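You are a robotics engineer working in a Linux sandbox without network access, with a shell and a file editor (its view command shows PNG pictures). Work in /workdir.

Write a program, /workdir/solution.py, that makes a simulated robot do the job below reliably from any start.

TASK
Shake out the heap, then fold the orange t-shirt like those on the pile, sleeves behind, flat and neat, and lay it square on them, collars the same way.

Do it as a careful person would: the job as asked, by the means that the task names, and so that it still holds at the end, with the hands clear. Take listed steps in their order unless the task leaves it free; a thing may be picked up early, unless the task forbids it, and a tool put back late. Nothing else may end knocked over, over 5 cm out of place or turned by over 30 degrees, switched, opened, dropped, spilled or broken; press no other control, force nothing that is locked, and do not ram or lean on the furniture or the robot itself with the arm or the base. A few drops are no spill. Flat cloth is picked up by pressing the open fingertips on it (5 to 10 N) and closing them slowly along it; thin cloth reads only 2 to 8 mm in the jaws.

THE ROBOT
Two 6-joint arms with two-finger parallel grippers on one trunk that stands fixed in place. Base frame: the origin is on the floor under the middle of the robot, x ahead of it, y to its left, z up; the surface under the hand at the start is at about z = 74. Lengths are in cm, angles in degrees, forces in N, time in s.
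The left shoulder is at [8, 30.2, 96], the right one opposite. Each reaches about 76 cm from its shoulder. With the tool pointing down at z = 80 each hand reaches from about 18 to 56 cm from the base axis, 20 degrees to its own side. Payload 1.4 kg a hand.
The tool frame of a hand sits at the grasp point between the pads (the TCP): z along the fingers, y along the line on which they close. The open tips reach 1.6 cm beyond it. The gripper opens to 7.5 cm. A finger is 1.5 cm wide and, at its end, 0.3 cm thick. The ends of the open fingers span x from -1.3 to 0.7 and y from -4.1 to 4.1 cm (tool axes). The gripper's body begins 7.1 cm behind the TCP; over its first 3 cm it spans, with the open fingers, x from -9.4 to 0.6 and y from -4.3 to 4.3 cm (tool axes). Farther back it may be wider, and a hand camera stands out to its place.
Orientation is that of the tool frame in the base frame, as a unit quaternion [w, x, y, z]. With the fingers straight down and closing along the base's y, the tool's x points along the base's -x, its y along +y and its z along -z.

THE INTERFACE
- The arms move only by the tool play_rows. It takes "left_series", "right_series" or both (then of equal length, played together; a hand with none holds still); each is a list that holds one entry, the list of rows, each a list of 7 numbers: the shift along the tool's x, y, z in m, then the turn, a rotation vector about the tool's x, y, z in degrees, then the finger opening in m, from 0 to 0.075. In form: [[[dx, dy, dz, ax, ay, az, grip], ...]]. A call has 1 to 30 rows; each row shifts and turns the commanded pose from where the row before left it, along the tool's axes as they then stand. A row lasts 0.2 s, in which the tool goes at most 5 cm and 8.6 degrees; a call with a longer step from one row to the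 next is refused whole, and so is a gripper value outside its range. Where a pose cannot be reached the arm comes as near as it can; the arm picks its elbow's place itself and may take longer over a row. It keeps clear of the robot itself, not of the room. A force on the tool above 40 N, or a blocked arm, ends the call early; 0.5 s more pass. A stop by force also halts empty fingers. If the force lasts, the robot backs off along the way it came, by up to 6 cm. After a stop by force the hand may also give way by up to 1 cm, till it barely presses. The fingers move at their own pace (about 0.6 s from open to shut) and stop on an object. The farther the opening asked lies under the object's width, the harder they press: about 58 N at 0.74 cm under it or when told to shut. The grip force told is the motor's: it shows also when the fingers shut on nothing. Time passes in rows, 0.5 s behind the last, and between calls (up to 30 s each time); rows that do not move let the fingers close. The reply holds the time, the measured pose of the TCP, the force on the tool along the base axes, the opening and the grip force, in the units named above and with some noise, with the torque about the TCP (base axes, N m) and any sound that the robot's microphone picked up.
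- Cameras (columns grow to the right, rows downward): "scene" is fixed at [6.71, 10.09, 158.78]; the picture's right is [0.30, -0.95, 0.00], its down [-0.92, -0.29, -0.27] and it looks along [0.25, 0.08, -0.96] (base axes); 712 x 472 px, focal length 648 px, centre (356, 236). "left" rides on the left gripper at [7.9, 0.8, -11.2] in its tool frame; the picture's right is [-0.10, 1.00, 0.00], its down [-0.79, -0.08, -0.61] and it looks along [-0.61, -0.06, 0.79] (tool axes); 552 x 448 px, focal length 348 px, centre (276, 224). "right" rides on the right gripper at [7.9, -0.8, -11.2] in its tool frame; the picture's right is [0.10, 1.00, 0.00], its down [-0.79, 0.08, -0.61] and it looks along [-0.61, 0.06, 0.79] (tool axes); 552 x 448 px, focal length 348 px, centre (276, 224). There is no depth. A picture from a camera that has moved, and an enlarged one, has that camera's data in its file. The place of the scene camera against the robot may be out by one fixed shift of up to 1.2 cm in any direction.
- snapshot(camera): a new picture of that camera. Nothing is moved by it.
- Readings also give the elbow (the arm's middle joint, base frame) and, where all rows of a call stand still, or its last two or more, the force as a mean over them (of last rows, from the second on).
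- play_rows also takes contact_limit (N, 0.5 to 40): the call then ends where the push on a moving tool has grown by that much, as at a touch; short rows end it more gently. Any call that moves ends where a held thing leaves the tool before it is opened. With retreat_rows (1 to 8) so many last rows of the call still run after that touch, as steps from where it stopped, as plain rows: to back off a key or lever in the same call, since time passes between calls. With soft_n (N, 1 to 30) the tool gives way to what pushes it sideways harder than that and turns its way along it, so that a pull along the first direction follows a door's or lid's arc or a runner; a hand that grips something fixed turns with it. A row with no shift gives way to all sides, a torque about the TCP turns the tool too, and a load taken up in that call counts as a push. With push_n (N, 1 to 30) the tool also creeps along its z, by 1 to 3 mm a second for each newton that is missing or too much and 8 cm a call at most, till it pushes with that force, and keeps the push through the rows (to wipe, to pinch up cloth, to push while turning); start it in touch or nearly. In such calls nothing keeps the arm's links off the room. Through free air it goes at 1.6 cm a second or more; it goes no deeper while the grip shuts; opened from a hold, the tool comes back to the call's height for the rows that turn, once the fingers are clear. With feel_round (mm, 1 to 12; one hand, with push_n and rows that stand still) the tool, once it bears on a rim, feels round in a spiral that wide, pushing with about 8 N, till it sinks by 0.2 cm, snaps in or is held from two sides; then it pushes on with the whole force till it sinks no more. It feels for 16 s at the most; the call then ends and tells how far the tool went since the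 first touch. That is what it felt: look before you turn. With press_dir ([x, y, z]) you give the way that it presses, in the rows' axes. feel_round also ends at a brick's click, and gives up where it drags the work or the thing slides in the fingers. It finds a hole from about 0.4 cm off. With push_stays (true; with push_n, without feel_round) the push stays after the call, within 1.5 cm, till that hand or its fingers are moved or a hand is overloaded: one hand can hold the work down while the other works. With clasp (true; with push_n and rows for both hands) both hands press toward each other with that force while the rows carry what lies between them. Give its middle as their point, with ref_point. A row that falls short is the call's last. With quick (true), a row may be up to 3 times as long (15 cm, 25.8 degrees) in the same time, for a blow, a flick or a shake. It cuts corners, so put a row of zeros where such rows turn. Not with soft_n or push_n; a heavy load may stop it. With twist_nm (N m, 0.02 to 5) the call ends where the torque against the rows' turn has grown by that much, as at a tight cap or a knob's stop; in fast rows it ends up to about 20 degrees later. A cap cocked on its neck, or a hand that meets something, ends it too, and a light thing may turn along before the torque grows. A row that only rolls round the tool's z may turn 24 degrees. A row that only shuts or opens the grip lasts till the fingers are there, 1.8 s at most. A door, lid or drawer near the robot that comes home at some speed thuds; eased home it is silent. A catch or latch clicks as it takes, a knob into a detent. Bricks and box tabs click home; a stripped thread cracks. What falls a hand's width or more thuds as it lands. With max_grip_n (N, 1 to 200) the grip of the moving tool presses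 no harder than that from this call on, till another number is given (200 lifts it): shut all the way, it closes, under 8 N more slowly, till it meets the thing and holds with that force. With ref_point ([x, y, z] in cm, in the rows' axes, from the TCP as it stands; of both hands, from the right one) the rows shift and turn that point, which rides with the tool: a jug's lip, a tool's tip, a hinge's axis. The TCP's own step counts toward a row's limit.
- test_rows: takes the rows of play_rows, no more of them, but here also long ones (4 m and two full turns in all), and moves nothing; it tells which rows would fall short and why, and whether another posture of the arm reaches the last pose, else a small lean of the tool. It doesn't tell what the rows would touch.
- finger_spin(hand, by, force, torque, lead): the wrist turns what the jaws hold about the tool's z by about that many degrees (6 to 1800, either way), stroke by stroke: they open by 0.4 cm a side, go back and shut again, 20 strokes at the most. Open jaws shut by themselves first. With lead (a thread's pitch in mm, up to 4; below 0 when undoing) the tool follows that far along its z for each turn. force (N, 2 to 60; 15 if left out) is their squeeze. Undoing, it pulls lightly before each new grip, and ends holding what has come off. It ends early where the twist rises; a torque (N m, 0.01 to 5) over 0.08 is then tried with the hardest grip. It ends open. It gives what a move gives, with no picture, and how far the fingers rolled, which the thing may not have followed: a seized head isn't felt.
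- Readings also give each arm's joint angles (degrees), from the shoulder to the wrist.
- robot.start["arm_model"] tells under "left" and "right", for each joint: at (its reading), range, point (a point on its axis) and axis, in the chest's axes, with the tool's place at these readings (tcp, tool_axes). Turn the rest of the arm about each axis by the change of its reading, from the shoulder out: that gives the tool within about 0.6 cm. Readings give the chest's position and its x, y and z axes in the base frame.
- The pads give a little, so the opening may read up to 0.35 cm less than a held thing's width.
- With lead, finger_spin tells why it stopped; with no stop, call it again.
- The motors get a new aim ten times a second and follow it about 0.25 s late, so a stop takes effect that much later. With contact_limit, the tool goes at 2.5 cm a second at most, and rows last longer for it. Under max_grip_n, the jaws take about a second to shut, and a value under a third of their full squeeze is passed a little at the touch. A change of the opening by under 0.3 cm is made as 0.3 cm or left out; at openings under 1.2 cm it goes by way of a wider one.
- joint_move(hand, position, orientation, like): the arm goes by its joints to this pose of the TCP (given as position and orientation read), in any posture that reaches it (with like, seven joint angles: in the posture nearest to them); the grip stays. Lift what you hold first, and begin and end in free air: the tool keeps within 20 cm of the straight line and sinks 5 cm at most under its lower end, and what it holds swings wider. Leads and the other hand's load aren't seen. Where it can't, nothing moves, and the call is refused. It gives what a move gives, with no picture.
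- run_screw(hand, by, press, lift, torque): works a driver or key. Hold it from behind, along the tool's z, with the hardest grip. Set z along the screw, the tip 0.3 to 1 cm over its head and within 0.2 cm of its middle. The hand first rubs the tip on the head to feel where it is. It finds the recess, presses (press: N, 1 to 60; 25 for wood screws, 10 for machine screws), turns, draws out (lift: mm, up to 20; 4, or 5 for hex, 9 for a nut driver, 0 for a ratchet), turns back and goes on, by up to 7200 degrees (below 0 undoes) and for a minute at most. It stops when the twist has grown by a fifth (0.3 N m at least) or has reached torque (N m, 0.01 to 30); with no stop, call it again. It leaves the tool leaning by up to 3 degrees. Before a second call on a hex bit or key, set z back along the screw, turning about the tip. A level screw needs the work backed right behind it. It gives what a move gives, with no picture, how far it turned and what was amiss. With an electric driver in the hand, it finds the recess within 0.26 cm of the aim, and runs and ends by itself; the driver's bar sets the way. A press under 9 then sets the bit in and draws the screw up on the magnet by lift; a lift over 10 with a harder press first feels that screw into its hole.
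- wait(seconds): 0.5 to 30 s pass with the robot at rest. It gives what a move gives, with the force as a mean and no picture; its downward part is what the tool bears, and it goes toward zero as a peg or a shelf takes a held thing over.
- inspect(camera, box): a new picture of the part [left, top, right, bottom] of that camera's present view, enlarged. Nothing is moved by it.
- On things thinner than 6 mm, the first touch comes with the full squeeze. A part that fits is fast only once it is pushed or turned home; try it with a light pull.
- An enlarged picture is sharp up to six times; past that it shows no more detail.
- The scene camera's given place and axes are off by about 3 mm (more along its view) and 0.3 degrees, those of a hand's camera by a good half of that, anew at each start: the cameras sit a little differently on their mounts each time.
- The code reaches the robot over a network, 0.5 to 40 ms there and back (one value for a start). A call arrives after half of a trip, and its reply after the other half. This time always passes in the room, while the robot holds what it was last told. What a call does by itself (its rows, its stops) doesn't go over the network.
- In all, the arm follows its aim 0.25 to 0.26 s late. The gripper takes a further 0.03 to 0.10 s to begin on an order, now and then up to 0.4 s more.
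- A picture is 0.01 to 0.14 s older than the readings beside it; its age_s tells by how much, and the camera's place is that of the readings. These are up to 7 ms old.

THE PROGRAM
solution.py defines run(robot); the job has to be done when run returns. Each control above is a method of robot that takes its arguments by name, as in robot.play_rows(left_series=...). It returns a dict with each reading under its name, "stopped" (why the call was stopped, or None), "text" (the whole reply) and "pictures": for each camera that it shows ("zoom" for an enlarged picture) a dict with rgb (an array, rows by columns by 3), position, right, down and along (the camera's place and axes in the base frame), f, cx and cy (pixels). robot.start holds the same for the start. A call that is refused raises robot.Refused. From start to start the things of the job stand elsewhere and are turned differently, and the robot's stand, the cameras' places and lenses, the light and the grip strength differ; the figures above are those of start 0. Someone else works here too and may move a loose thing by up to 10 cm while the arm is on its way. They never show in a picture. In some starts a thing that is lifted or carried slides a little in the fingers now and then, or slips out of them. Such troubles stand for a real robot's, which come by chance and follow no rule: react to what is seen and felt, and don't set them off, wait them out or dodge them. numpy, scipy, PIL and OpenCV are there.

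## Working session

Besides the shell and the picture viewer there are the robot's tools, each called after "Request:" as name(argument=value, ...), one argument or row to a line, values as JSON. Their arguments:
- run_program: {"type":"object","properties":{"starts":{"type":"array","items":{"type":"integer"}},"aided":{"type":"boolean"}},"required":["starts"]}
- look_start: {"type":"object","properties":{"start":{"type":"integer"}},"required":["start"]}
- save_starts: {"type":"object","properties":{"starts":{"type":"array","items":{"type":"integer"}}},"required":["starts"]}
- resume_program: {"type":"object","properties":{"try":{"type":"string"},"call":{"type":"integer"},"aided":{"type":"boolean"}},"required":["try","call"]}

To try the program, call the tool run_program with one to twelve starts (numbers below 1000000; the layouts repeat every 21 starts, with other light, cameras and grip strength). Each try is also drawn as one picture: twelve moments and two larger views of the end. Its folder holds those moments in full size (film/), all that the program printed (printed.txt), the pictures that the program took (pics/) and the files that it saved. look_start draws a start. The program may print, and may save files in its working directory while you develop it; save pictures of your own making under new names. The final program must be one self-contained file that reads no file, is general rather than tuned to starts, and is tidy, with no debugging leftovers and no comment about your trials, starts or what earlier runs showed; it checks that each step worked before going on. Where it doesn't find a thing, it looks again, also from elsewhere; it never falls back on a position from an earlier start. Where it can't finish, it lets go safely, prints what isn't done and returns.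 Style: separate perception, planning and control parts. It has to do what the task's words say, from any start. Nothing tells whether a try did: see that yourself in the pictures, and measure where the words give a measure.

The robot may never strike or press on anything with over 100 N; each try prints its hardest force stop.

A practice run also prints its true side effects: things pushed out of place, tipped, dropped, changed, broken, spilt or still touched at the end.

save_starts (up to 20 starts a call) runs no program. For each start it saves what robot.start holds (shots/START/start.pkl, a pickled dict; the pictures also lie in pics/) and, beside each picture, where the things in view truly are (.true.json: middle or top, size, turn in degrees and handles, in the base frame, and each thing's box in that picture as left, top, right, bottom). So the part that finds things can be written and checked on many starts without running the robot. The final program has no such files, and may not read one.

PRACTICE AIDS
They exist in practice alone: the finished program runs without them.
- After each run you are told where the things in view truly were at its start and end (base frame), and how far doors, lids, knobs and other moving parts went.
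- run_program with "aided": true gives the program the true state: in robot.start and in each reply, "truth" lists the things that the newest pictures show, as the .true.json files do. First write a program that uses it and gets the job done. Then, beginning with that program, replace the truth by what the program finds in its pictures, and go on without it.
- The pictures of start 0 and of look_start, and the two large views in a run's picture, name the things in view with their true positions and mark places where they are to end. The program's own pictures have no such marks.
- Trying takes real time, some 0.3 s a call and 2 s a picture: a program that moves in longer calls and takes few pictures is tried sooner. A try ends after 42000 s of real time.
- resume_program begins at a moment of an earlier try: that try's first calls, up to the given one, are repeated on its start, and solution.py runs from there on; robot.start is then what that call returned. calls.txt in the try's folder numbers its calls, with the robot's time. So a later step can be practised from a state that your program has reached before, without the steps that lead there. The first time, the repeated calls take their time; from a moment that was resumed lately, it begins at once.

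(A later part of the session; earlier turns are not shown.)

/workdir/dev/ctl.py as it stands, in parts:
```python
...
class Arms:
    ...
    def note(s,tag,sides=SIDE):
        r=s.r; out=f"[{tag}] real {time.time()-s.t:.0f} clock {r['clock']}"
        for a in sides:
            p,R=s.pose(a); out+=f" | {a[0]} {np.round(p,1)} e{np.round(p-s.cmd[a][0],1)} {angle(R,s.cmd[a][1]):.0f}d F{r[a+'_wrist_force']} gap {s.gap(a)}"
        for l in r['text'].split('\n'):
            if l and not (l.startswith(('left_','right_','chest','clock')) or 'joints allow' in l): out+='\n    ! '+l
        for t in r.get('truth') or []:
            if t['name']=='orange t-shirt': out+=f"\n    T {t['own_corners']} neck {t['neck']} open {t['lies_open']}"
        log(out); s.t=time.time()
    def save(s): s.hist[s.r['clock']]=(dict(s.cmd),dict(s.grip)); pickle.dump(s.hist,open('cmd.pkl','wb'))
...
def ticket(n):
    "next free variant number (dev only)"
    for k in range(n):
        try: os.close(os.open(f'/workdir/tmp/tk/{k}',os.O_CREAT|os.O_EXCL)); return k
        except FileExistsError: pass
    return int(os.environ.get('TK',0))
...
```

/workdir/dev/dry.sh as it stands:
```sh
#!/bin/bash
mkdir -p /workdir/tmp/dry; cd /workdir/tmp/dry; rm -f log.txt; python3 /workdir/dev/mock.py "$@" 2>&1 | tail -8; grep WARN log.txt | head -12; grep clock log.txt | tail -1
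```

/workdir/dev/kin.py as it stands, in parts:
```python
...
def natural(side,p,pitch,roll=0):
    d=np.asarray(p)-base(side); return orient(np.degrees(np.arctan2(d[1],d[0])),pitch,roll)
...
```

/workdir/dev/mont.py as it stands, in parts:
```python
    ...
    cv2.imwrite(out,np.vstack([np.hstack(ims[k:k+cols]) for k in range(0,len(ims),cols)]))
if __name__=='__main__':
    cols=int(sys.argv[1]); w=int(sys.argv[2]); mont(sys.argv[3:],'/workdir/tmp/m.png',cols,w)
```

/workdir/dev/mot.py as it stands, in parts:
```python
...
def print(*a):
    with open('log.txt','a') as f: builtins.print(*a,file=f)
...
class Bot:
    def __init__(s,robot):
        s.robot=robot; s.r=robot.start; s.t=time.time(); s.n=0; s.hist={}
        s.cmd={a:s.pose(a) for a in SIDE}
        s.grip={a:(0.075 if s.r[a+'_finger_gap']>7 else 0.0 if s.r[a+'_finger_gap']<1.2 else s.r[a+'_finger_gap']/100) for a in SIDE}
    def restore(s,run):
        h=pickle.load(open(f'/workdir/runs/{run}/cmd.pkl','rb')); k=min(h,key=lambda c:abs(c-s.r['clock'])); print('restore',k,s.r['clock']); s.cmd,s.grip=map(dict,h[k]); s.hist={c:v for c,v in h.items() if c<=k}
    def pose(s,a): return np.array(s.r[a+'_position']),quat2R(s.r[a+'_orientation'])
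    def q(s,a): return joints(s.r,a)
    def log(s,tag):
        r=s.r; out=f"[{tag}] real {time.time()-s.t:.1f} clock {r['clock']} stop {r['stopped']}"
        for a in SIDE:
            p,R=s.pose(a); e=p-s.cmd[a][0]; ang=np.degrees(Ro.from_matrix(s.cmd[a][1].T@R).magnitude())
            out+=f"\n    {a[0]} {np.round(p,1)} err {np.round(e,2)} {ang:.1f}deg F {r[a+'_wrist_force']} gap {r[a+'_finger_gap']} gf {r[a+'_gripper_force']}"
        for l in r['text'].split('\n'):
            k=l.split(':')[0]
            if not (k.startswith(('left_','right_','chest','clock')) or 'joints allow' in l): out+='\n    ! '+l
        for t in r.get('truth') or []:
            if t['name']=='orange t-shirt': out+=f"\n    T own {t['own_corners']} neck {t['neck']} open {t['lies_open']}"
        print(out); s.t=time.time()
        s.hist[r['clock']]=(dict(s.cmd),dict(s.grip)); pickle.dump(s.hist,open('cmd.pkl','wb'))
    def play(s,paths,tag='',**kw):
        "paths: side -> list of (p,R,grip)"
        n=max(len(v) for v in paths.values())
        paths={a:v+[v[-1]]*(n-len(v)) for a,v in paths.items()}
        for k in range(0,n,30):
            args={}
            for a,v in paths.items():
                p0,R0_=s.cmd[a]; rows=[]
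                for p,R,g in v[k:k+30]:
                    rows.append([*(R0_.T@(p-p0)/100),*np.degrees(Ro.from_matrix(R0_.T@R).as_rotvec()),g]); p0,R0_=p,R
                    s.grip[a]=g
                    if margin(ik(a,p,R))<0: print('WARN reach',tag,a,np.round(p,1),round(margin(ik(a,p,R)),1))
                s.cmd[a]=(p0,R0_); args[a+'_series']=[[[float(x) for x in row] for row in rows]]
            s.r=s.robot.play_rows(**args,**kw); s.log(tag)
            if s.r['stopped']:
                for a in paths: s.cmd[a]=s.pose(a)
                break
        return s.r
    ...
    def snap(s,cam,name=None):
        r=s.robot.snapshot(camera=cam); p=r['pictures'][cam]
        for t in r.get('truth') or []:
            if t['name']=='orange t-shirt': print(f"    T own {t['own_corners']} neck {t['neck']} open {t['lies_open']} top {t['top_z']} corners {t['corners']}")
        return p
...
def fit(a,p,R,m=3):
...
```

```bash
cd /workdir && cat > dev/arm.py <<'E'
import time, pickle, builtins, os
import numpy as np
from scipy.spatial.transform import Rotation
np.set_printoptions(suppress=True)
def log(*a):
    with open('log.txt','a') as f: builtins.print(*a,file=f)

# ---------------------------------------------------------------- geometry
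LEFT, RIGHT = "left", "right"
SIDES = (LEFT, RIGHT)
SIGN = {LEFT: 1.0, RIGHT: -1.0}
TABLE = 74.0
OPEN = 0.075
TIP = 1.6
UP = np.array([0.0, 0.0, 1.0])
JOINT_RANGE = np.array([[-148, 173], [-88, 118], [2, 175], [-88, 88], [2, 178], [-118, 118]], float)
UPPER_ARM, FOREARM, WRIST_LINK = 26.4, np.hypot(24.5, 6.0), 7.4
FOREARM_BEND = np.degrees(np.arctan2(6.0, 24.5))
WRIST_TO_TCP = np.array([4.4, 0.0, 16.63])
LEVEL_TOOL = np.array([[0, 0, 1], [0, 1, 0], [-1, 0, 0]], float)
HAND_HULL = np.array([[7.9, 0, -11.2, 3.2], [0, 3.8, 1, 1], [0, -3.8, 1, 1], [-1, 3.8, -7, 1.8], [-1, -3.8, -7, 1.8],
                      [-8, 3.5, -8, 1.8], [-8, -3.5, -8, 1.8], [-4.4, 0, -14, 3.8]])

def vec(*values):
    return np.array(values, float)

def wrap(angle):
    return (angle + 180) % 360 - 180

def unit(v):
    return v / np.maximum(np.linalg.norm(v, axis=-1, keepdims=True), 1e-9)

def bearing(v):
    return np.degrees(np.arctan2(v[..., 1], v[..., 0]))

def towards(angle):
    return vec(np.cos(np.radians(angle)), np.sin(np.radians(angle)))

def turn(axis, angle):
    a = np.radians(np.asarray(angle, float))
    i, j = (axis + 1) % 3, (axis + 2) % 3
    m = np.zeros(a.shape + (3, 3))
    m[..., axis, axis] = 1
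    m[..., i, i] = m[..., j, j] = np.cos(a)
    m[..., j, i], m[..., i, j] = np.sin(a), -np.sin(a)
    return m

def angle_between(a, b):
    return np.degrees(np.arccos(np.clip(((a * b).sum((-1, -2)) - 1) / 2, -1, 1)))

def tool_frame(yaw, pitch, roll=0.0):
    return turn(2, yaw) @ turn(1, pitch) @ LEVEL_TOOL @ turn(2, roll)

def shoulder(side):
    return vec(6.0, 30.0 * SIGN[side], 96.0)

def radial_frame(side, point, pitch, roll=0.0):
    return tool_frame(bearing(np.asarray(point)[..., :2] - shoulder(side)[:2]), pitch, roll)

def arm_chain(side, q):
    s = -SIGN[side]
    yaw = turn(2, s * q[..., 0])
    root = shoulder(side) + yaw @ vec(2, 0, 0)
    elbow = root + yaw @ turn(1, q[..., 1]) @ vec(0, 0, UPPER_ARM)
    wrist = elbow + yaw @ turn(1, q[..., 1] + q[..., 2] - 90) @ vec(24.5, 0, 6)
    link = yaw @ turn(1, q[..., 1] + q[..., 2] + q[..., 3] - 90)
    hand = wrist + link @ vec(WRIST_LINK, 0, 0)
    frame = link @ turn(2, -s * (q[..., 4] - 90)) @ turn(0, s * q[..., 5]) @ LEVEL_TOOL
    return np.stack([root, elbow, wrist, hand, hand + frame @ WRIST_TO_TCP], -2), frame

def solve_arm(side, point, frame):
    s = -SIGN[side]
    hand = point - frame @ WRIST_TO_TCP - shoulder(side)
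    yaw = bearing(hand)
    m = turn(2, -yaw) @ frame @ LEVEL_TOOL.T
    pitch = np.degrees(np.arctan2(-m[..., 2, 0], m[..., 0, 0]))
    swing = np.degrees(np.arcsin(np.clip(m[..., 1, 0], -1, 1)))
    m = turn(2, -swing) @ turn(1, -pitch) @ m
    roll = np.degrees(np.arctan2(m[..., 2, 1], m[..., 1, 1]))
    out = np.hypot(hand[..., 0], hand[..., 1]) - 2 - WRIST_LINK * np.cos(np.radians(pitch))
    high = hand[..., 2] + WRIST_LINK * np.sin(np.radians(pitch))
    span = np.maximum(np.hypot(out, high), 1e-6)
    lift = np.degrees(np.arccos(np.clip((UPPER_ARM ** 2 + span ** 2 - FOREARM ** 2) / (2 * UPPER_ARM * span), -1, 1)))
    inner = np.degrees(np.arccos(np.clip((UPPER_ARM ** 2 + FOREARM ** 2 - span ** 2) / (2 * UPPER_ARM * FOREARM), -1, 1)))
    q2, q3 = np.degrees(np.arctan2(out, high)) - lift, 180 - inner + FOREARM_BEND
    q = np.stack([s * yaw, q2, q3, wrap(pitch - (q2 + q3 - 90)), 90 - s * swing, s * roll], -1)
    return q, UPPER_ARM + FOREARM - span

def margins(side, point, frame):
    q, slack = solve_arm(side, point, frame)
    hull = point[..., None, :] + HAND_HULL[:, :3] @ np.swapaxes(frame, -1, -2)
    radius = HAND_HULL[:, 3]
    beyond = np.abs(hull - vec(0, 0, 80.5)) - vec(16.5, 45, 2.5)
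    plate = np.linalg.norm(np.maximum(beyond, 0), axis=-1) + np.minimum(beyond.max(-1), 0) - radius
    off = hull - shoulder(side)
    off[..., 2] = np.maximum(off[..., 2] - 2, 0)
    post = np.linalg.norm(off, axis=-1) - radius - 6.5
    chain, _ = arm_chain(side, q)
    root, bone = chain[..., :1, :], chain[..., 1:2, :] - chain[..., :1, :]
    along = np.clip(((hull - root) * bone).sum(-1, keepdims=True) / UPPER_ARM ** 2, 0, 1)
    upper = np.linalg.norm(hull - root - along * bone, axis=-1) - radius - 4.5
    table = (hull[..., 2] - radius - TABLE)[..., [0, 3, 4, 5, 6, 7]] + vec(0.8, 0, 0, 0, 0, 0)
    gaps = np.stack([slack - 0.3, plate.min(-1) - 0.5, post.min(-1) - 0.5, upper.min(-1) - 0.5, table.min(-1) - 0.3], -1)
    return np.concatenate([np.minimum(q - JOINT_RANGE[:, 0], JOINT_RANGE[:, 1] - q) - 4, 3 * gaps], -1)

def reachable(side, point, frame):
    return margins(side, point, frame).min(-1) > -0.5

def fit_frames(side, points, frames):
    nudges = np.stack([turn(axis, 1.0) for axis in range(3)])
    for _ in range(30):
        now = margins(side, points, frames)
        short = np.maximum(-now, 0)
        if short.max() < 0.2:
            break
        slope = margins(side, points[:, None], nudges @ frames[:, None]) - now[:, None]
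        slope = np.clip(slope, -4, 4) * (short > 0)[:, None]
        step = np.linalg.solve(slope @ np.swapaxes(slope, 1, 2) + 0.01 * np.eye(3), slope @ short[..., None])[..., 0]
        step *= np.minimum(1, 8 / np.maximum(np.linalg.norm(step, axis=1, keepdims=True), 1e-9))
        frames = Rotation.from_rotvec(step, degrees=True).as_matrix() @ frames
    return frames

def fit_frame(side, point, frame):
    return fit_frames(side, np.asarray(point, float)[None], frame[None])[0]

def pinch_frame(side, spot, closing, slack=90, height=TABLE):
    heading = bearing(np.asarray(spot)[:2] - shoulder(side)[:2])
    twist, flip, pitch = (g.ravel() for g in np.meshgrid(np.arange(-slack, slack + 1, 5), (90, -90), np.arange(45, 116, 5)))
    yaw = closing + twist + flip
    frames = tool_frame(yaw, pitch)
    points = vec(spot[0], spot[1], height) - frames[:, :, 2] * TIP
    good = reachable(side, points - UP, frames) & reachable(side, points + 5 * UP, frames)
    cost = np.abs(twist) + 0.6 * np.abs(pitch - 90) + 0.1 * np.abs(wrap(yaw - heading)) + 1e6 * ~good
    return frames[cost.argmin()] if good.any() else None

# ---------------------------------------------------------------- control
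class Path:
    STEPS = 24
    def __init__(self, side, point, frame, grip):
        self.side = side
        self.points, self.frames, self.grips, self.dwell = point[None], frame[None], vec(grip), vec(0)
    def _extend(self, points, frames, grip, dwell=0.0):
        grips = np.linspace(self.grips[-1], self.grips[-1] if grip is None else grip, self.STEPS + 1)[1:]
        self.points = np.concatenate([self.points, points])
        self.frames = np.concatenate([self.frames, fit_frames(self.side, points, frames)])
        self.grips = np.concatenate([self.grips, grips])
        self.dwell = np.concatenate([self.dwell, np.full(self.STEPS, dwell / self.STEPS)])
        return self
    @property
    def end(self): return self.points[-1]
    def line(self, point, frame=None, grip=None, rows=0):
        point = np.asarray(point, float)
        part = np.linspace(0, 1, self.STEPS + 1)[1:, None]
        start = self.frames[-1]
        frame = fit_frame(self.side, point, start if frame is None else frame)
        spin = Rotation.from_matrix(start.T @ frame).as_rotvec()
        return self._extend(self.end + part * (point - self.end), start @ Rotation.from_rotvec(part * spin).as_matrix(), grip, rows)
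    def swing(self, point, frame, grip=None):
        point = np.asarray(point, float)
        part = np.linspace(0, 1, self.STEPS + 1)[1:, None]
        first, _ = solve_arm(self.side, self.end, self.frames[-1])
        last, _ = solve_arm(self.side, point, fit_frame(self.side, point, frame))
        chain, frames = arm_chain(self.side, first + part * (last - first))
        return self._extend(chain[:, -1] + (1 - part) * (self.end - arm_chain(self.side, first)[0][-1]), frames, grip)
    def stay(self, rows, grip=None):
        return self.line(self.end + 0.002 * rows * UP, self.frames[-1], grip, rows)

class Arms:
    def __init__(self, robot):
        self.robot, self.state = robot, robot.start
        self.command = {side: (*self.pose(side), OPEN) for side in SIDES}
        self.t=time.time(); self.hist={}
    def pose(self, side):
        w, x, y, z = self.state[side + "_orientation"]
        return np.array(self.state[side + "_position"]), Rotation.from_quat([x, y, z, w]).as_matrix()
    def gap(self, side):
        return self.state[side + "_finger_gap"]
    def path(self, side):
        return Path(side, *self.command[side])
    def follow(self, *paths, speed=4.6, tag='', **options):
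        count = max(len(p.points) for p in paths)
        effort = np.zeros(count)
        for p in paths:
            steps = np.maximum(np.linalg.norm(np.diff(p.points, axis=0), axis=1) / speed,
                               angle_between(p.frames[1:], p.frames[:-1]) / (23 if options.get('quick') else 8))
            effort[1:len(p.points)] = np.maximum(effort[1:len(p.points)], np.maximum(steps, p.dwell[1:]))
        clock = np.cumsum(effort + 1e-6)
        rows = max(1, int(np.ceil(clock[-1] - 0.02)))
        at = np.interp(np.linspace(clock[0], clock[-1], rows + 1)[1:], clock, np.arange(count))
        poses = {}
        for p in paths:
            index = np.minimum(at, len(p.points) - 1)
            low = np.minimum(index.astype(int), len(p.points) - 2)
            part = (index - low)[:, None]
            spin = Rotation.from_matrix(np.swapaxes(p.frames[low], 1, 2) @ p.frames[low + 1]).as_rotvec()
            poses[p.side] = list(zip(p.points[low] + part * (p.points[low + 1] - p.points[low]),
                                     p.frames[low] @ Rotation.from_rotvec(part * spin).as_matrix(),
                                     np.interp(index, np.arange(len(p.grips)), p.grips)))
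        return self.play(poses, tag, **options)
    def play(self, poses, tag='', **options):
        for first in range(0, len(next(iter(poses.values()))), 30):
            series = {}
            for side, steps in poses.items():
                rows = []
                for point, frame, grip in steps[first:first + 30]:
                    before, axes, _ = self.command[side]
                    m=margins(side,point,frame)
                    if m.min()<-3.5 and point[2]>75.5: log('WARN reach',tag,side,np.round(point,1),m.argmin(),round(m.min(),1))
                    rows.append([*map(float, axes.T @ (point - before) / 100),
                                 *map(float, Rotation.from_matrix(axes.T @ frame).as_rotvec(degrees=True)), round(float(grip), 4)])
                    self.command[side] = (point, frame, grip)
                series[side + "_series"] = [rows]
            self.state = self.robot.play_rows(**series, **options); self.note(tag,poses)
            if self.state["stopped"] or 'push_n' in options:
                for side in poses:
                    self.command[side] = (*self.pose(side), self.command[side][2])
            self.save()
            if self.state["stopped"]: return False
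        return True
    # dev
    def note(s,tag,sides=SIDES):
        r=s.state; out=f"[{tag}] real {time.time()-s.t:.0f} clock {r['clock']}"
        for a in sides:
            p,R=s.pose(a); out+=f" | {a[0]} {np.round(p,1)} e{np.round(p-s.command[a][0],1)} {angle_between(R,s.command[a][1]):.0f}d F{r[a+'_wrist_force']} gap {s.gap(a)}"
        for l in r['text'].split('\n'):
            if l and not (l.startswith(('left_','right_','chest','clock')) or 'joints allow' in l): out+='\n    ! '+l
        for t in r.get('truth') or []:
            if t['name']=='orange t-shirt': out+=f"\n    T {t['own_corners']} neck {t['neck']} open {t['lies_open']}"
        log(out); s.t=time.time()
    def save(s): s.hist[s.state['clock']]=dict(s.command); pickle.dump(s.hist,open('cmd.pkl','wb'))
    def restore(s,run):
        h=pickle.load(open(f'/workdir/runs/{run}/cmd.pkl','rb')); k=min(h,key=lambda c:abs(c-s.state['clock'])); log('restore',k,s.state['clock']); s.command=dict(h[k]); s.hist={c:v for c,v in h.items() if c<=k}
    def snap(s,cam): return s.robot.snapshot(camera=cam)['pictures'][cam]

def ticket(n):
    for k in range(n):
        try: os.close(os.open(f'/workdir/tmp/tk/{k}',os.O_CREAT|os.O_EXCL)); return k
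        except FileExistsError: pass
    return 0
def shirt(b):
    for cam in ('scene','left','right'):
        for t in b.robot.snapshot(camera=cam).get('truth') or []:
            if t['name']=='orange t-shirt': log('    TT',{k:t[k] for k in ('own_corners','neck','corners','top_z','lies_open')}); return t
VIEW={LEFT:(vec(30,42,110),70),RIGHT:(vec(33,-16,110),68)}
def retreat(b,sides=SIDES,g=0.03,up=8):
    ps=[]
    for a in sides:
        p,pt=VIEW[a]; P=b.path(a).stay(.5,g).stay(2); P.line(P.end+up*UP); ps.append(P.swing(p,radial_frame(a,p,pt),OPEN))
    b.follow(*ps,tag='retreat')
def look(b):
    t=shirt(b); b.snap(LEFT); b.snap(RIGHT); return t
def pinch(b,targets,opening=0.04,push=None,depth=1.8,height=TABLE):
    tip={a:vec(xy[0],xy[1],height)-R[:,2]*TIP for a,(xy,R) in targets.items()}
    b.follow(*[b.path(a).swing(tip[a]+8*UP,targets[a][1],opening).line(tip[a]+2.5*UP,targets[a][1]) for a in targets],tag='hover')
    fix={a:(tip[a]-b.pose(a)[0])*[.8,.8,0]+b.command[a][0]*[1,1,0] for a in targets}
    if push:
        b.follow(*[b.path(a).line(fix[a]+(tip[a][2]+.3)*UP,targets[a][1]) for a in targets],tag='near')
        b.follow(*[b.path(a).stay(3).stay(5,0).stay(2) for a in targets],tag='pinch',push_n=push)
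    else:
        ps=[]
        for a in targets:
            P=b.path(a).line(fix[a]+tip[a][2]*UP,targets[a][1],rows=1); P._extend(P.end-np.linspace(0,depth,25)[1:,None]*UP,np.repeat(P.frames[-1:],24,0),None,2)
            P._extend(P.end+np.linspace(0,.2,25)[1:,None]*UP,np.repeat(P.frames[-1:],24,0),0,5); ps.append(P)
        b.follow(*ps,tag='pinch')
E
cat > dev/mock.py <<'E'
import sys, pickle, json, glob, runpy, numpy as np
sys.path.insert(0,'/workdir/dev')
import arm
from arm import *
class Refused(Exception): pass
class Mock:
    Refused=Refused
    def __init__(s,i):
        s.start=pickle.load(open(f'/workdir/shots/{i}/start.pkl','rb'))
        s.truth=json.load(open(f'/workdir/shots/{i}/pics/000_scene.true.json'))['things']; s.start['truth']=s.truth; s.clock=0
        if os.environ.get('TRUTH'): s.truth[0].update(eval(os.environ['TRUTH']))
        init=arm.Arms.__init__
        def hook(arms,robot): init(arms,robot); s.arms=arms
        arm.Arms.__init__=hook
    def reply(s):
        r=dict(s.start); r['pictures']={}; r['text']=''; r['clock']=round(s.clock,1)
        for a,(p,R,g) in s.arms.command.items():
            q=Rotation.from_matrix(R).as_quat(); r[a+'_position']=list(p); r[a+'_orientation']=[q[3],*q[:3]]; r[a+'_finger_gap']=max(g*100,0.6)
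        return r
    def play_rows(s,left_series=None,right_series=None,quick=False,**kw):
        for a,ser in (('left',left_series),('right',right_series)):
            if ser is None: continue
            rows=ser[0]; assert 1<=len(rows)<=30; k=3 if quick else 1
            for i,row in enumerate(rows):
                if np.linalg.norm(row[:3])>.05*k+1e-9 or np.linalg.norm(row[3:6])>8.6*k or not 0<=row[6]<=.075: raise Refused(f'{a} {i} {row}')
        s.clock+=.2*len(rows)+.5
        return s.reply()
    def joint_move(s,**kw): s.clock+=2; return s.reply()
    def wait(s,seconds): s.clock+=seconds; return s.reply()
    def snapshot(s,camera): return {'pictures':{camera:s.start['pictures'][camera]},'truth':s.truth}
    def inspect(s,camera,box): return {'pictures':{'zoom':s.start['pictures'][camera]},'truth':s.truth}
if __name__=='__main__':
    runpy.run_path('/workdir/solution.py')['run'](Mock(int(sys.argv[1])))
E
cat > solution.py <<'E'
import sys; sys.path.insert(0,'/workdir/dev')
from arm import *
import mot
L,R=LEFT,RIGHT
def run(robot):
    b=Arms(robot); k=ticket(2); log('variant',k,time.ctime())
    pl=vec(50,32,140); pr=vec(50,-10,140)
    b.command={L:(pl,mot.fit(L,pl,mot.natural(L,pl,-10)),0),R:(pr,mot.fit(R,pr,mot.natural(R,pr,-12)),0)}
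    def through(pts,tag,half=22.5,yc=14,stay=0,**kw):
        ps=[]
        for a in SIDES:
            P=b.path(a)
            for x,z,pt in pts:
                p=vec(x,yc+SIGN[a]*half,z); P.line(p,radial_frame(a,p,pt))
            ps.append(P.stay(stay) if stay else P)
        b.follow(*ps,tag=tag,**kw)
    if k==1:
        through([(27,147,-20)],'back',speed=2.5,stay=3)
        through([(53,146,-20)],'pulse',quick=True,speed=13.1)
        for i in range(14):
            r=robot.snapshot(camera='scene')
            for t in r.get('truth') or []:
                if t['name']=='orange t-shirt': log(r.get('clock'),t['own_corners'],t['neck'])
            time.sleep(.1)
        log(time.ctime()); return
    through([(21,142,-10)],'back',speed=2.5,stay=2)
    through([(36,134,10),(50,118,40),(63,102,55),(61,97,58),(48,84,80),(39,78,90)],'lay',speed=3)
    retreat(b); t=look(b)
    yc=np.mean([c[1] for c in t['own_corners'][:2]]); x0=t['neck'][0]
    sl=sorted(t['own_corners'][2:],key=lambda c:-c[1])
    def grab(pts,axis,**kw):
        tg={a:(p,pinch_frame(a,p,axis)) for a,p in pts.items()}
        tg={a:v for a,v in tg.items() if v[1] is not None}
        if tg: pinch(b,tg,**kw)
        return tg
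    tg=grab({L:sl[0][:2],R:sl[1][:2]},90,push=7)
    b.follow(*[b.path(a).line(b.command[a][0]+4*UP).line(vec(x0+17,yc+SIGN[a]*35,78)) for a in tg],speed=2.5,tag='sleeves out')
    retreat(b); t=look(b)
    tg=grab({L:(x0+22,yc+20.5),R:(x0+22,yc-20.5)},90)
    ps=[]
    for a in tg:
        P=b.path(a); x=P.end[0]; ps.append(P)
        for th in np.linspace(0,np.pi,8)[1:]: P.line(vec(x,yc+SIGN[a]*(14+6.5*np.cos(th)),76+th/np.pi*2+6*np.sin(th)))
    b.follow(*ps,tag='fold',speed=3); b.snap('scene')
    retreat(b); t=look(b)
    log(time.ctime())
E
export TRUTH="dict(own_corners=[[39,36,75],[39,-8,75],[35,40,74],[35,-12,74]],neck=[27,14,74])"
rm -f tmp/tk/*; time dev/dry.sh 13; cat tmp/dry/log.txt | cut -c1-150; dev/dry.sh 13; rm -f tmp/tk/*
```

```text
[retreat] real 0 clock 32.9 | l [ 30.  42. 110.] e[0. 0. 0.] 0d F[-0.2, 0.7, 0.5] gap 7.5 | r [ 33. -16. 110.] e[0. 0. 0.] 0d F[-0.1, 0.0, 0.4] gap 7.5
variant 0 Fri Jan  1 13:43:51 2027
[back] real 0 clock 3.3 | l [ 21.   36.5 142. ] e[0. 0. 0.] 0d F[-0.2, 0.7, 0.5] gap 0.6 | r [ 21.   -8.5 142. ] e[0. 0. 0.] 0d F[-0.1, 0.0, 0.4] gap 
    T [[39, 36, 75], [39, -8, 75], [35, 40, 74], [35, -12, 74]] neck [27, 14, 74] open 0.12
[lay] real 0 clock 9.8 | l [44.  36.5 81.3] e[0. 0. 0.] 0d F[-0.2, 0.7, 0.5] gap 0.6 | r [44.  -8.5 81.3] e[0. 0. 0.] 0d F[-0.1, 0.0, 0.4] gap 0.6
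    T [[39, 36, 75], [39, -8, 75], [35, 40, 74], [35, -12, 74]] neck [27, 14, 74] open 0.12
[lay] real 0 clock 10.7 | l [39.  36.5 78. ] e[0. 0. 0.] 0d F[-0.2, 0.7, 0.5] gap 0.6 | r [39.  -8.5 78. ] e[0. 0. 0.] 0d F[-0.1, 0.0, 0.4] gap 0.6
    T [[39, 36, 75], [39, -8, 75], [35, 40, 74], [35, -12, 74]] neck [27, 14, 74] open 0.12
[retreat] real 0 clock 13.4 | l [ 30.  42. 110.] e[0. 0. 0.] 0d F[-0.2, 0.7, 0.5] gap 7.5 | r [ 33. -16. 110.] e[0. 0. 0.] 0d F[-0.1, 0.0, 0.4] gap 7.
    T [[39, 36, 75], [39, -8, 75], [35, 40, 74], [35, -12, 74]] neck [27, 14, 74] open 0.12
    TT {'own_corners': [[39, 36, 75], [39, -8, 75], [35, 40, 74], [35, -12, 74]], 'neck': [27, 14, 74], 'corners': [[36.2, 10.9, 75.1], [40.3, 31.2, 8
[hover] real 0 clock 15.5 | l [35.  40.  78.1] e[0. 0. 0.] 0d F[-0.2, 0.7, 0.5] gap 4.0 | r [ 35.  -12.   78.1] e[0. 0. 0.] 0d F[-0.1, 0.0, 0.4] gap 4
    T [[39, 36, 75], [39, -8, 75], [35, 40, 74], [35, -12, 74]] neck [27, 14, 74] open 0.12
[near] real 0 clock 16.2 | l [35.  40.  75.9] e[0. 0. 0.] 0d F[-0.2, 0.7, 0.5] gap 4.0 | r [ 35.  -12.   75.9] e[0. 0. 0.] 0d F[-0.1, 0.0, 0.4] gap 4.
    T [[39, 36, 75], [39, -8, 75], [35, 40, 74], [35, -12, 74]] neck [27, 14, 74] open 0.12
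[pinch] real 0 clock 18.7 | l [35.  40.  75.9] e[0. 0. 0.] 0d F[-0.2, 0.7, 0.5] gap 0.6 | r [ 35.  -12.   75.9] e[0. 0. 0.] 0d F[-0.1, 0.0, 0.4] gap 0
    T [[39, 36, 75], [39, -8, 75], [35, 40, 74], [35, -12, 74]] neck [27, 14, 74] open 0.12
[sleeves out] real 0 clock 20.6 | l [44. 49. 78.] e[0. 0. 0.] 0d F[-0.2, 0.7, 0.5] gap 0.6 | r [ 44. -21.  78.] e[0. 0. 0.] 0d F[-0.1, 0.0, 0.4] gap 0
    T [[39, 36, 75], [39, -8, 75], [35, 40, 74], [35, -12, 74]] neck [27, 14, 74] open 0.12
[retreat] real 0 clock 23.3 | l [ 30.  42. 110.] e[0. 0. 0.] 0d F[-0.2, 0.7, 0.5] gap 7.5 | r [ 33. -16. 110.] e[0. 0. 0.] 0d F[-0.1, 0.0, 0.4] gap 7.
    T [[39, 36, 75], [39, -8, 75], [35, 40, 74], [35, -12, 74]] neck [27, 14, 74] open 0.12
    TT {'own_corners': [[39, 36, 75], [39, -8, 75], [35, 40, 74], [35, -12, 74]], 'neck': [27, 14, 74], 'corners': [[36.2, 10.9, 75.1], [40.3, 31.2, 8
[hover] real 0 clock 25.6 | l [49.  34.5 78.1] e[0. 0. 0.] 0d F[-0.2, 0.7, 0.5] gap 4.0 | r [48.9 -6.5 78.1] e[0. 0. 0.] 0d F[-0.1, 0.0, 0.4] gap 4.0
    T [[39, 36, 75], [39, -8, 75], [35, 40, 74], [35, -12, 74]] neck [27, 14, 74] open 0.12
[pinch] real 0 clock 27.7 | l [49.  34.5 74. ] e[0. 0. 0.] 0d F[-0.2, 0.7, 0.5] gap 0.6 | r [48.9 -6.5 74. ] e[0. 0. 0.] 0d F[-0.1, 0.0, 0.4] gap 0.6
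    T [[39, 36, 75], [39, -8, 75], [35, 40, 74], [35, -12, 74]] neck [27, 14, 74] open 0.12
[fold] real 0 clock 29.8 | l [49.  21.5 78. ] e[0. 0. 0.] 0d F[-0.2, 0.7, 0.5] gap 0.6 | r [48.9  6.5 78. ] e[0. 0. 0.] 0d F[-0.1, 0.0, 0.4] gap 0.6
    T [[39, 36, 75], [39, -8, 75], [35, 40, 74], [35, -12, 74]] neck [27, 14, 74] open 0.12
[retreat] real 0 clock 32.9 | l [ 30.  42. 110.] e[0. 0. 0.] 0d F[-0.2, 0.7, 0.5] gap 7.5 | r [ 33. -16. 110.] e[0. 0. 0.] 0d F[-0.1, 0.0, 0.4] gap 7.
    T [[39, 36, 75], [39, -8, 75], [35, 40, 74], [35, -12, 74]] neck [27, 14, 74] open 0.12
    TT {'own_corners': [[39, 36, 75], [39, -8, 75], [35, 40, 74], [35, -12, 74]], 'neck': [27, 14, 74], 'corners': [[36.2, 10.9, 75.1], [40.3, 31.2, 8
Fri Jan  1 13:43:51 2027
[pulse] real 0 clock 4.0 | l [ 53.   36.5 146. ] e[0. 0. 0.] 0d F[-0.2, 0.7, 0.5] gap 0.6 | r [ 53.   -8.5 146. ] e[0. 0. 0.] 0d F[-0.1, 0.0, 0.4] gap 0.6
real	0m0.820s
user	0m0.757s
sys	0m0.088s
```

Request:
resume_program(
  try="007_start13",
  call=18,
  aided=true,
)

```text
start 13: the program ran to its end; ended at 65 s after 23 calls; force stops 0; side effects: shirt board was pushed out of place; picture: runs/011_start13/film.png
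truly, at the start (base frame, cm): orange t-shirt middle [31.6, 22.6, 78.6], its own corners (two of the hem, then the upper outer ends) [[21.8, 26.9, 74.2], [25.0, 25.0, 74.1], [22.0, 18.7, 77.0], [22.1, 20.0, 74.4]], the middle of its top edge [37.4, 20.5, 81.9], 12% lying open; folded orange t-shirt middle [43.3, -32.0, 77.9], turned -79.0 degrees; folded orange t-shirt middle [42.6, -31.5, 76.0], turned -82.0 degrees; shirt board middle [43.1, -31.8, 74.5], turned -81.0 degrees
truly, at the end (base frame, cm): orange t-shirt middle [49.6, 11.9, 75.4], its own corners (two of the hem, then the upper outer ends) [[41.8, 28.1, 76.9], [43.3, -1.1, 77.8], [43.3, -19.8, 74.1], [50.7, 35.9, 76.9]], the middle of its top edge [30.5, 13.9, 74.2], 43% lying open; folded orange t-shirt middle [44.3, -38.7, 77.9], turned -84.0 degrees; folded orange t-shirt middle [43.6, -38.2, 76.0], turned -87.0 degrees; shirt board middle [44.1, -38.5, 74.5], turned -85.0 degrees
```

Request:
resume_program(
  try="007_start13",
  call=18,
  aided=true,
)

```text
start 13: the program ran to its end; ended at 35 s after 16 calls; force stops 0; side effects: promo tee is still touched; picture: runs/012_start13/film.png
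truly, at the start (base frame, cm): orange t-shirt middle [31.6, 22.6, 78.6], its own corners (two of the hem, then the upper outer ends) [[21.8, 26.9, 74.2], [25.0, 25.0, 74.1], [22.0, 18.7, 77.0], [22.1, 20.0, 74.4]], the middle of its top edge [37.4, 20.5, 81.9], 12% lying open; folded orange t-shirt middle [43.3, -32.0, 77.9], turned -79.0 degrees; folded orange t-shirt middle [42.6, -31.5, 76.0], turned -82.0 degrees; shirt board middle [43.1, -31.8, 74.5], turned -81.0 degrees
truly, at the end (base frame, cm): orange t-shirt middle [57.3, 13.7, 112.6], its own corners (two of the hem, then the upper outer ends) [[53.9, 36.2, 144.8], [55.7, -5.7, 144.4], [56.5, -3.1, 94.3], [57.9, 34.9, 90.7]], the middle of its top edge [61.1, 11.9, 81.4], 16% lying open
```

```bash
cd /workdir && cut -c1-250 runs/011_start13/log.txt && cut -c1-200 runs/012_start13/log.txt; ls runs/011_start13/pics | grep png | tr '\n' ' '
```

```text
variant 0 Fri Jan  1 13:44:27 2027
[back] real 22 clock 32.2 | l [ 22.4  34.6 141.5] e[ 1.4 -1.9 -0.5] 4d F[5.9, 3.1, -2.5] gap 0.17 | r [ 21.1  -8.1 141.6] e[ 0.1  0.4 -0.4] 1d F[2.2, 0.4, -1.5] gap 0.19
    T [[22.1, 36.4, 141.2], [23.1, -5.9, 139.7], [18.2, -1.8, 90.0], [20.6, 37.0, 86.7]] neck [20.5, 13.0, 77.1] open 0.1
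[lay] real 43 clock 38.8 | l [43.2 35.9 80.3] e[-0.7 -0.6 -1. ] 3d F[5.1, -1.5, -2.1] gap 0.17 | r [43.6 -8.6 80.2] e[-0.4 -0.1 -1.2] 2d F[7.2, 4.3, -1.6] gap 0.19
    T [[42.5, 35.8, 79.4], [43.8, -9.5, 77.6], [42.0, -10.3, 74.1], [43.4, 39.9, 74.1]] neck [29.5, 17.6, 74.2] open 0.45
[lay] real 9 clock 39.7 | l [38.7 36.  77.5] e[-0.3 -0.5 -0.5] 2d F[3.9, -0.8, -1.7] gap 0.17 | r [38.7 -8.4 77.1] e[-0.3  0.1 -0.9] 1d F[5.6, 3.6, -1.8] gap 0.19
    T [[38.0, 36.0, 76.5], [38.9, -9.4, 74.7], [40.7, -10.7, 74.1], [42.7, 40.7, 74.1]] neck [28.2, 17.8, 74.2] open 0.43
[retreat] real 16 clock 42.6 | l [ 30.4  42.1 110.1] e[0.4 0.1 0.1] 1d F[-1.4, -2.2, -2.1] gap 7.5 | r [ 33.6 -15.6 109.9] e[ 0.6  0.4 -0.1] 1d F[-1.5, 0.6, -0.9] gap 7.5
    T [[37.8, 35.1, 77.1], [39.7, -8.7, 75.0], [40.7, -10.8, 74.1], [42.7, 40.7, 74.1]] neck [28.2, 17.8, 74.2] open 0.43
    TT {'own_corners': [[37.8, 35.1, 77.1], [39.7, -8.7, 75.0], [40.7, -10.8, 74.1], [42.7, 40.7, 74.1]], 'neck': [28.2, 17.8, 74.2], 'corners': [[39.5, -10.6, 74.1], [62.8, -9.0, 75.8], [58.6, 36.5, 74.5], [40.7, 41.4, 75.8]], 'top_z': 78.1, 'lies_o
[hover] real 5 clock 45.0 | l [42.5 41.  78.5] e[-0.2  0.3  0.4] 1d F[0.2, 0.2, 1.8] gap 4.01 | r [ 40.5 -10.5  78.8] e[-0.2  0.3  0.7] 1d F[0.3, 0.0, 1.7] gap 4.05
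    T [[37.8, 35.1, 77.1], [39.7, -8.7, 75.0], [40.7, -10.8, 74.1], [42.7, 40.7, 74.1]] neck [28.2, 17.8, 74.2] open 0.43
[near] real 5 clock 45.8 | l [42.9 41.  76.7] e[0.  0.5 0.8] 1d F[-0.1, 0.7, 1.2] gap 4.01 | r [ 40.8 -10.6  76.9] e[-0.1  0.4  1. ] 1d F[0.8, 0.7, 1.4] gap 4.05
    T [[37.8, 35.1, 77.1], [39.8, -8.6, 74.9], [40.7, -10.8, 74.1], [42.7, 40.8, 74.1]] neck [28.2, 17.8, 74.2] open 0.43
[pinch] real 38 clock 49.7 | l [43.2 41.  75.8] e[ 0.3  0.5 -0.2] 1d F[-3.7, -0.4, 8.8] gap 0.23 | r [ 41.2 -10.4  75.6] e[ 0.3  0.6 -0.3] 1d F[-2.4, -0.4, 8.0] gap 0.19
    T [[37.6, 35.2, 77.1], [40.4, -9.1, 75.0], [40.4, -11.4, 74.1], [42.6, 41.9, 74.0]] neck [28.2, 17.8, 74.2] open 0.43
[sleeves out] real 20 clock 51.6 | l [45.2 47.7 76.4] e[ 0.  -0.5 -1.6] 0d F[-6.3, -3.6, 0.9] gap 0.23 | r [ 44.4 -21.   76. ] e[-0.9  0.8 -2. ] 2d F[-6.0, 1.6, 1.1] gap 0.19
    T [[39.3, 34.3, 77.0], [44.0, -12.0, 75.1], [43.4, -21.2, 74.3], [44.7, 47.6, 74.1]] neck [31.8, 13.7, 74.7] open 0.48
[retreat] real 17 clock 54.5 | l [ 30.8  42.  108.6] e[ 0.8 -0.  -1.4] 3d F[0.9, -0.6, 4.2] gap 7.5 | r [ 33.8 -15.6 108.4] e[ 0.8  0.4 -1.6] 2d F[1.1, 0.8, 3.4] gap 7.47
    T [[38.7, 34.2, 77.0], [43.6, -11.3, 74.7], [43.3, -20.1, 74.1], [44.4, 47.4, 74.4]] neck [31.4, 14.0, 74.2] open 0.48
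    TT {'own_corners': [[38.7, 34.2, 77.0], [43.6, -11.3, 74.7], [43.3, -20.1, 74.1], [44.4, 47.4, 74.4]], 'neck': [31.4, 14.0, 74.2], 'corners': [[42.2, -20.3, 74.3], [65.9, -8.6, 75.9], [45.6, 48.1, 75.3], [42.5, 47.1, 76.4]], 'top_z': 78.0, 'lies_
[hover] real 8 clock 57.3 | l [49.9 33.5 76.6] e[-0.3 -0.2 -1.5] 1d F[-2.7, 0.1, 1.3] gap 3.95 | r [49.7 -7.3 76.7] e[-0.4  0.  -1.4] 1d F[-0.5, 0.9, 1.4] gap 3.95
    T [[38.4, 34.3, 76.9], [43.9, -11.5, 74.8], [43.3, -20.1, 74.1], [44.4, 47.4, 74.5]] neck [31.4, 14.0, 74.2] open 0.49
[pinch] real 25 clock 59.5 | l [50.2 33.4 76. ] e[-0.3 -0.4  2. ] 1d F[1.5, -1.3, 2.3] gap 2.39 | r [50.  -7.  76.2] e[-0.4  0.3  2.2] 1d F[0.1, -0.2, 4.1] gap 2.36
    ! stopped in row 5 (left hand): the held thing left the tool; the commanded pose is now the measured one
    T [[37.8, 34.9, 76.1], [44.5, -11.2, 75.1], [43.2, -19.9, 74.1], [44.7, 47.2, 74.8]] neck [31.3, 14.1, 74.2] open 0.49
[fold] real 20 clock 61.4 | l [50.1 21.2 78.8] e[-0.1  0.5  0.8] 1d F[-1.9, 1.2, 0.8] gap 0.3 | r [49.7  5.1 78.1] e[-0.2 -0.6  0.1] 1d F[-5.3, -5.0, 1.7] gap 0.25
    T [[41.3, 27.1, 77.8], [44.0, -0.8, 78.3], [43.3, -19.8, 74.1], [50.5, 35.0, 77.1]] neck [30.5, 13.9, 74.2] open 0.42
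[retreat] real 21 clock 65.0 | l [ 30.6  42.1 110.2] e[0.6 0.1 0.2] 2d F[1.8, -0.3, 3.3] gap 7.5 | r [ 33.2 -15.5 110.1] e[0.2 0.5 0.1] 2d F[1.8, 2.6, 3.5] gap 7.47
    T [[41.8, 28.1, 76.9], [43.3, -1.1, 77.8], [43.3, -19.8, 74.1], [50.7, 35.9, 76.9]] neck [30.5, 13.9, 74.2] open 0.43
    TT {'own_corners': [[41.8, 28.1, 76.9], [43.3, -1.1, 77.8], [43.3, -19.8, 74.1], [50.7, 35.9, 76.9]], 'neck': [30.5, 13.9, 74.2], 'corners': [[42.2, -19.9, 74.3], [63.8, -8.4, 75.1], [53.4, 37.1, 76.9], [29.4, 21.5, 74.2]], 'top_z': 81.9, 'lies_o
Fri Jan  1 13:48:38 2027
variant 1 Fri Jan  1 13:49:27 2027
[back] real 24 clock 31.9 | l [ 26.9  35.8 147.2] e[-0.1 -0.7  0.2] 2d F[0.5, -3.4, 0.1] gap 0.17 | r [ 27.4  -7.7 146.4] e[ 0.4  0.8 -0.6] 2d F[2.6, 0.5, -1.0] gap 0.19
    T [[25.6, 35.7, 148.4], [29.8, -5.6, 145.0], [23.7, -6.3, 95.4], [23.3, 34.8, 94.2]] neck [25.1, 15.3, 83.3] open 0.1
[pulse] real 12 clock 33.4 | l [ 54.3  36.  144. ] e[ 1.3 -0.5 -2. ] 4d F[-0.7, -1.2, -3.2] gap 0.17 | r [ 53.1  -6.9 144.6] e[ 0.1  1.6 -1.4] 3d F[-3.8, -0.9, -8.3] gap 0.19
    T [[54.0, 36.3, 144.8], [56.5, -5.3, 143.0], [64.6, -7.0, 93.7], [67.5, 36.5, 91.9]] neck [73.0, 13.8, 82.8] open 0.29
None [[54.0, 36.3, 144.8], [56.4, -5.3, 143.1], [64.4, -6.9, 93.8], [67.5, 36.3, 91.9]] [72.9, 13.8, 82.8]
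None [[53.9, 36.3, 144.8], [56.0, -5.5, 143.9], [61.7, -4.5, 94.1], [66.1, 35.5, 91.8]] [71.5, 13.2, 83.1]
None [[53.9, 36.3, 144.8], [55.7, -5.7, 144.4], [58.1, -0.8, 94.9], [61.6, 33.7, 90.9]] [65.7, 11.3, 81.8]
None [[53.9, 36.3, 144.8], [55.7, -5.7, 144.4], [54.9, -0.3, 94.8], [56.8, 32.0, 90.7]] [60.2, 11.5, 81.3]
None [[53.9, 36.3, 144.8], [55.7, -5.7, 144.4], [50.2, -2.0, 94.4], [52.9, 32.3, 90.7]] [53.9, 11.7, 80.8]
None [[53.9, 36.3, 144.8], [55.7, -5.7, 144.3], [46.8, -2.3, 94.9], [49.4, 33.6, 90.9]] [50.0, 11.9, 81.3]
None [[53.9, 36.3, 144.8], [55.7, -5.7, 144.3], [44.9, -2.2, 95.3], [46.3, 35.5, 91.3]] [47.3, 12.0, 81.5]
None [[53.9, 36.2, 144.8], [55.7, -5.7, 144.3], [44.6, -2.4, 95.4], [45.1, 37.1, 91.6]] [46.4, 11.9, 81.7]
None [[53.9, 36.2, 144.8], [55.7, -5.7, 144.3], [46.1, -2.5, 95.2], [46.1, 38.0, 91.5]] [47.4, 11.8, 81.6]
None [[53.9, 36.2, 144.8], [55.7, -5.7, 144.3], [48.7, -2.8, 94.7], [48.8, 38.0, 91.1]] [50.3, 11.7, 81.4]
None [[53.9, 36.2, 144.8], [55.7, -5.7, 144.3], [51.5, -3.0, 94.4], [51.8, 37.5, 90.7]] [53.6, 11.9, 81.2]
None [[53.9, 36.2, 144.8], [55.7, -5.7, 144.3], [54.3, -3.2, 94.2], [54.7, 36.5, 90.6]] [56.7, 11.9, 81.2]
None [[53.9, 36.2, 144.8], [55.7, -5.7, 144.3], [56.1, -3.3, 94.2], [56.8, 35.5, 90.6]] [59.4, 12.0, 81.3]
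None [[53.9, 36.2, 144.8], [55.7, -5.7, 144.4], [56.5, -3.1, 94.3], [57.9, 34.9, 90.7]] [61.1, 11.9, 81.4]
Fri Jan  1 13:50:26 2027
031_scene.png 032_left.png 033_right.png 040_scene.png 041_left.png 042_right.png 047_scene.png 049_scene.png 050_left.png 051_right.png 
```

View /workdir/runs/011_start13/film.png

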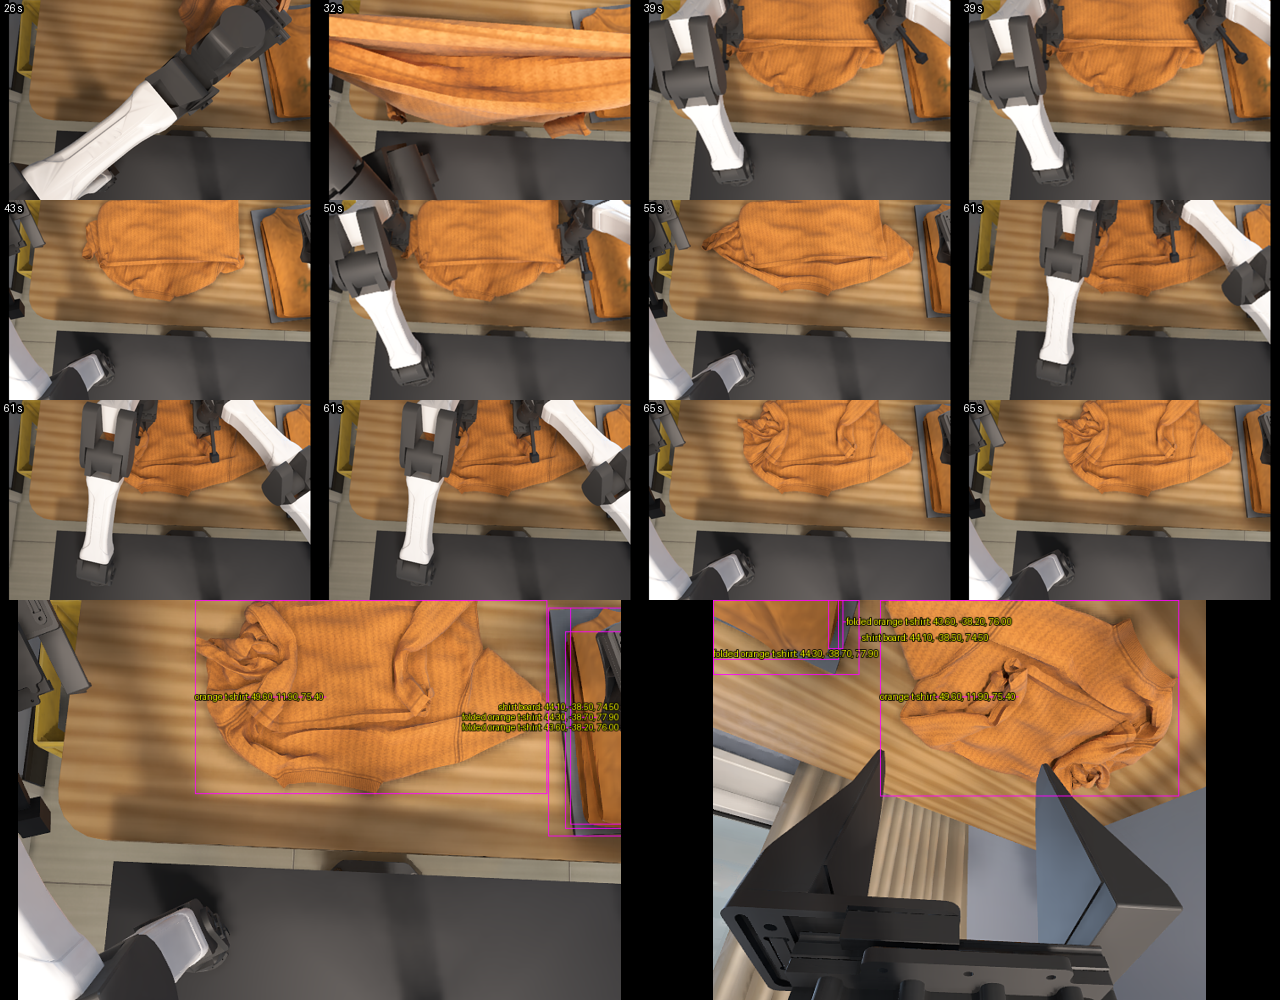

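```bash
cd /workdir && P=runs/011_start13/pics; python3 - <<'E'
import cv2,numpy as np
P='runs/011_start13/pics/'
ims=[cv2.resize(cv2.imread(P+n+'_scene.png')[0:270,130:620],None,fx=1.45,fy=1.45,interpolation=cv2.INTER_CUBIC) for n in ('031','040')]
h=[cv2.resize(cv2.imread(P+n+'.png')[0:260],(ims[0].shape[1],335),interpolation=cv2.INTER_CUBIC) for n in ('032_left','041_left','033_right','042_right')]
cv2.imwrite('tmp/m.png',np.vstack([np.hstack(ims),np.hstack(h[:2]),np.hstack(h[2:])]))
E
```

```text
(no output)
```

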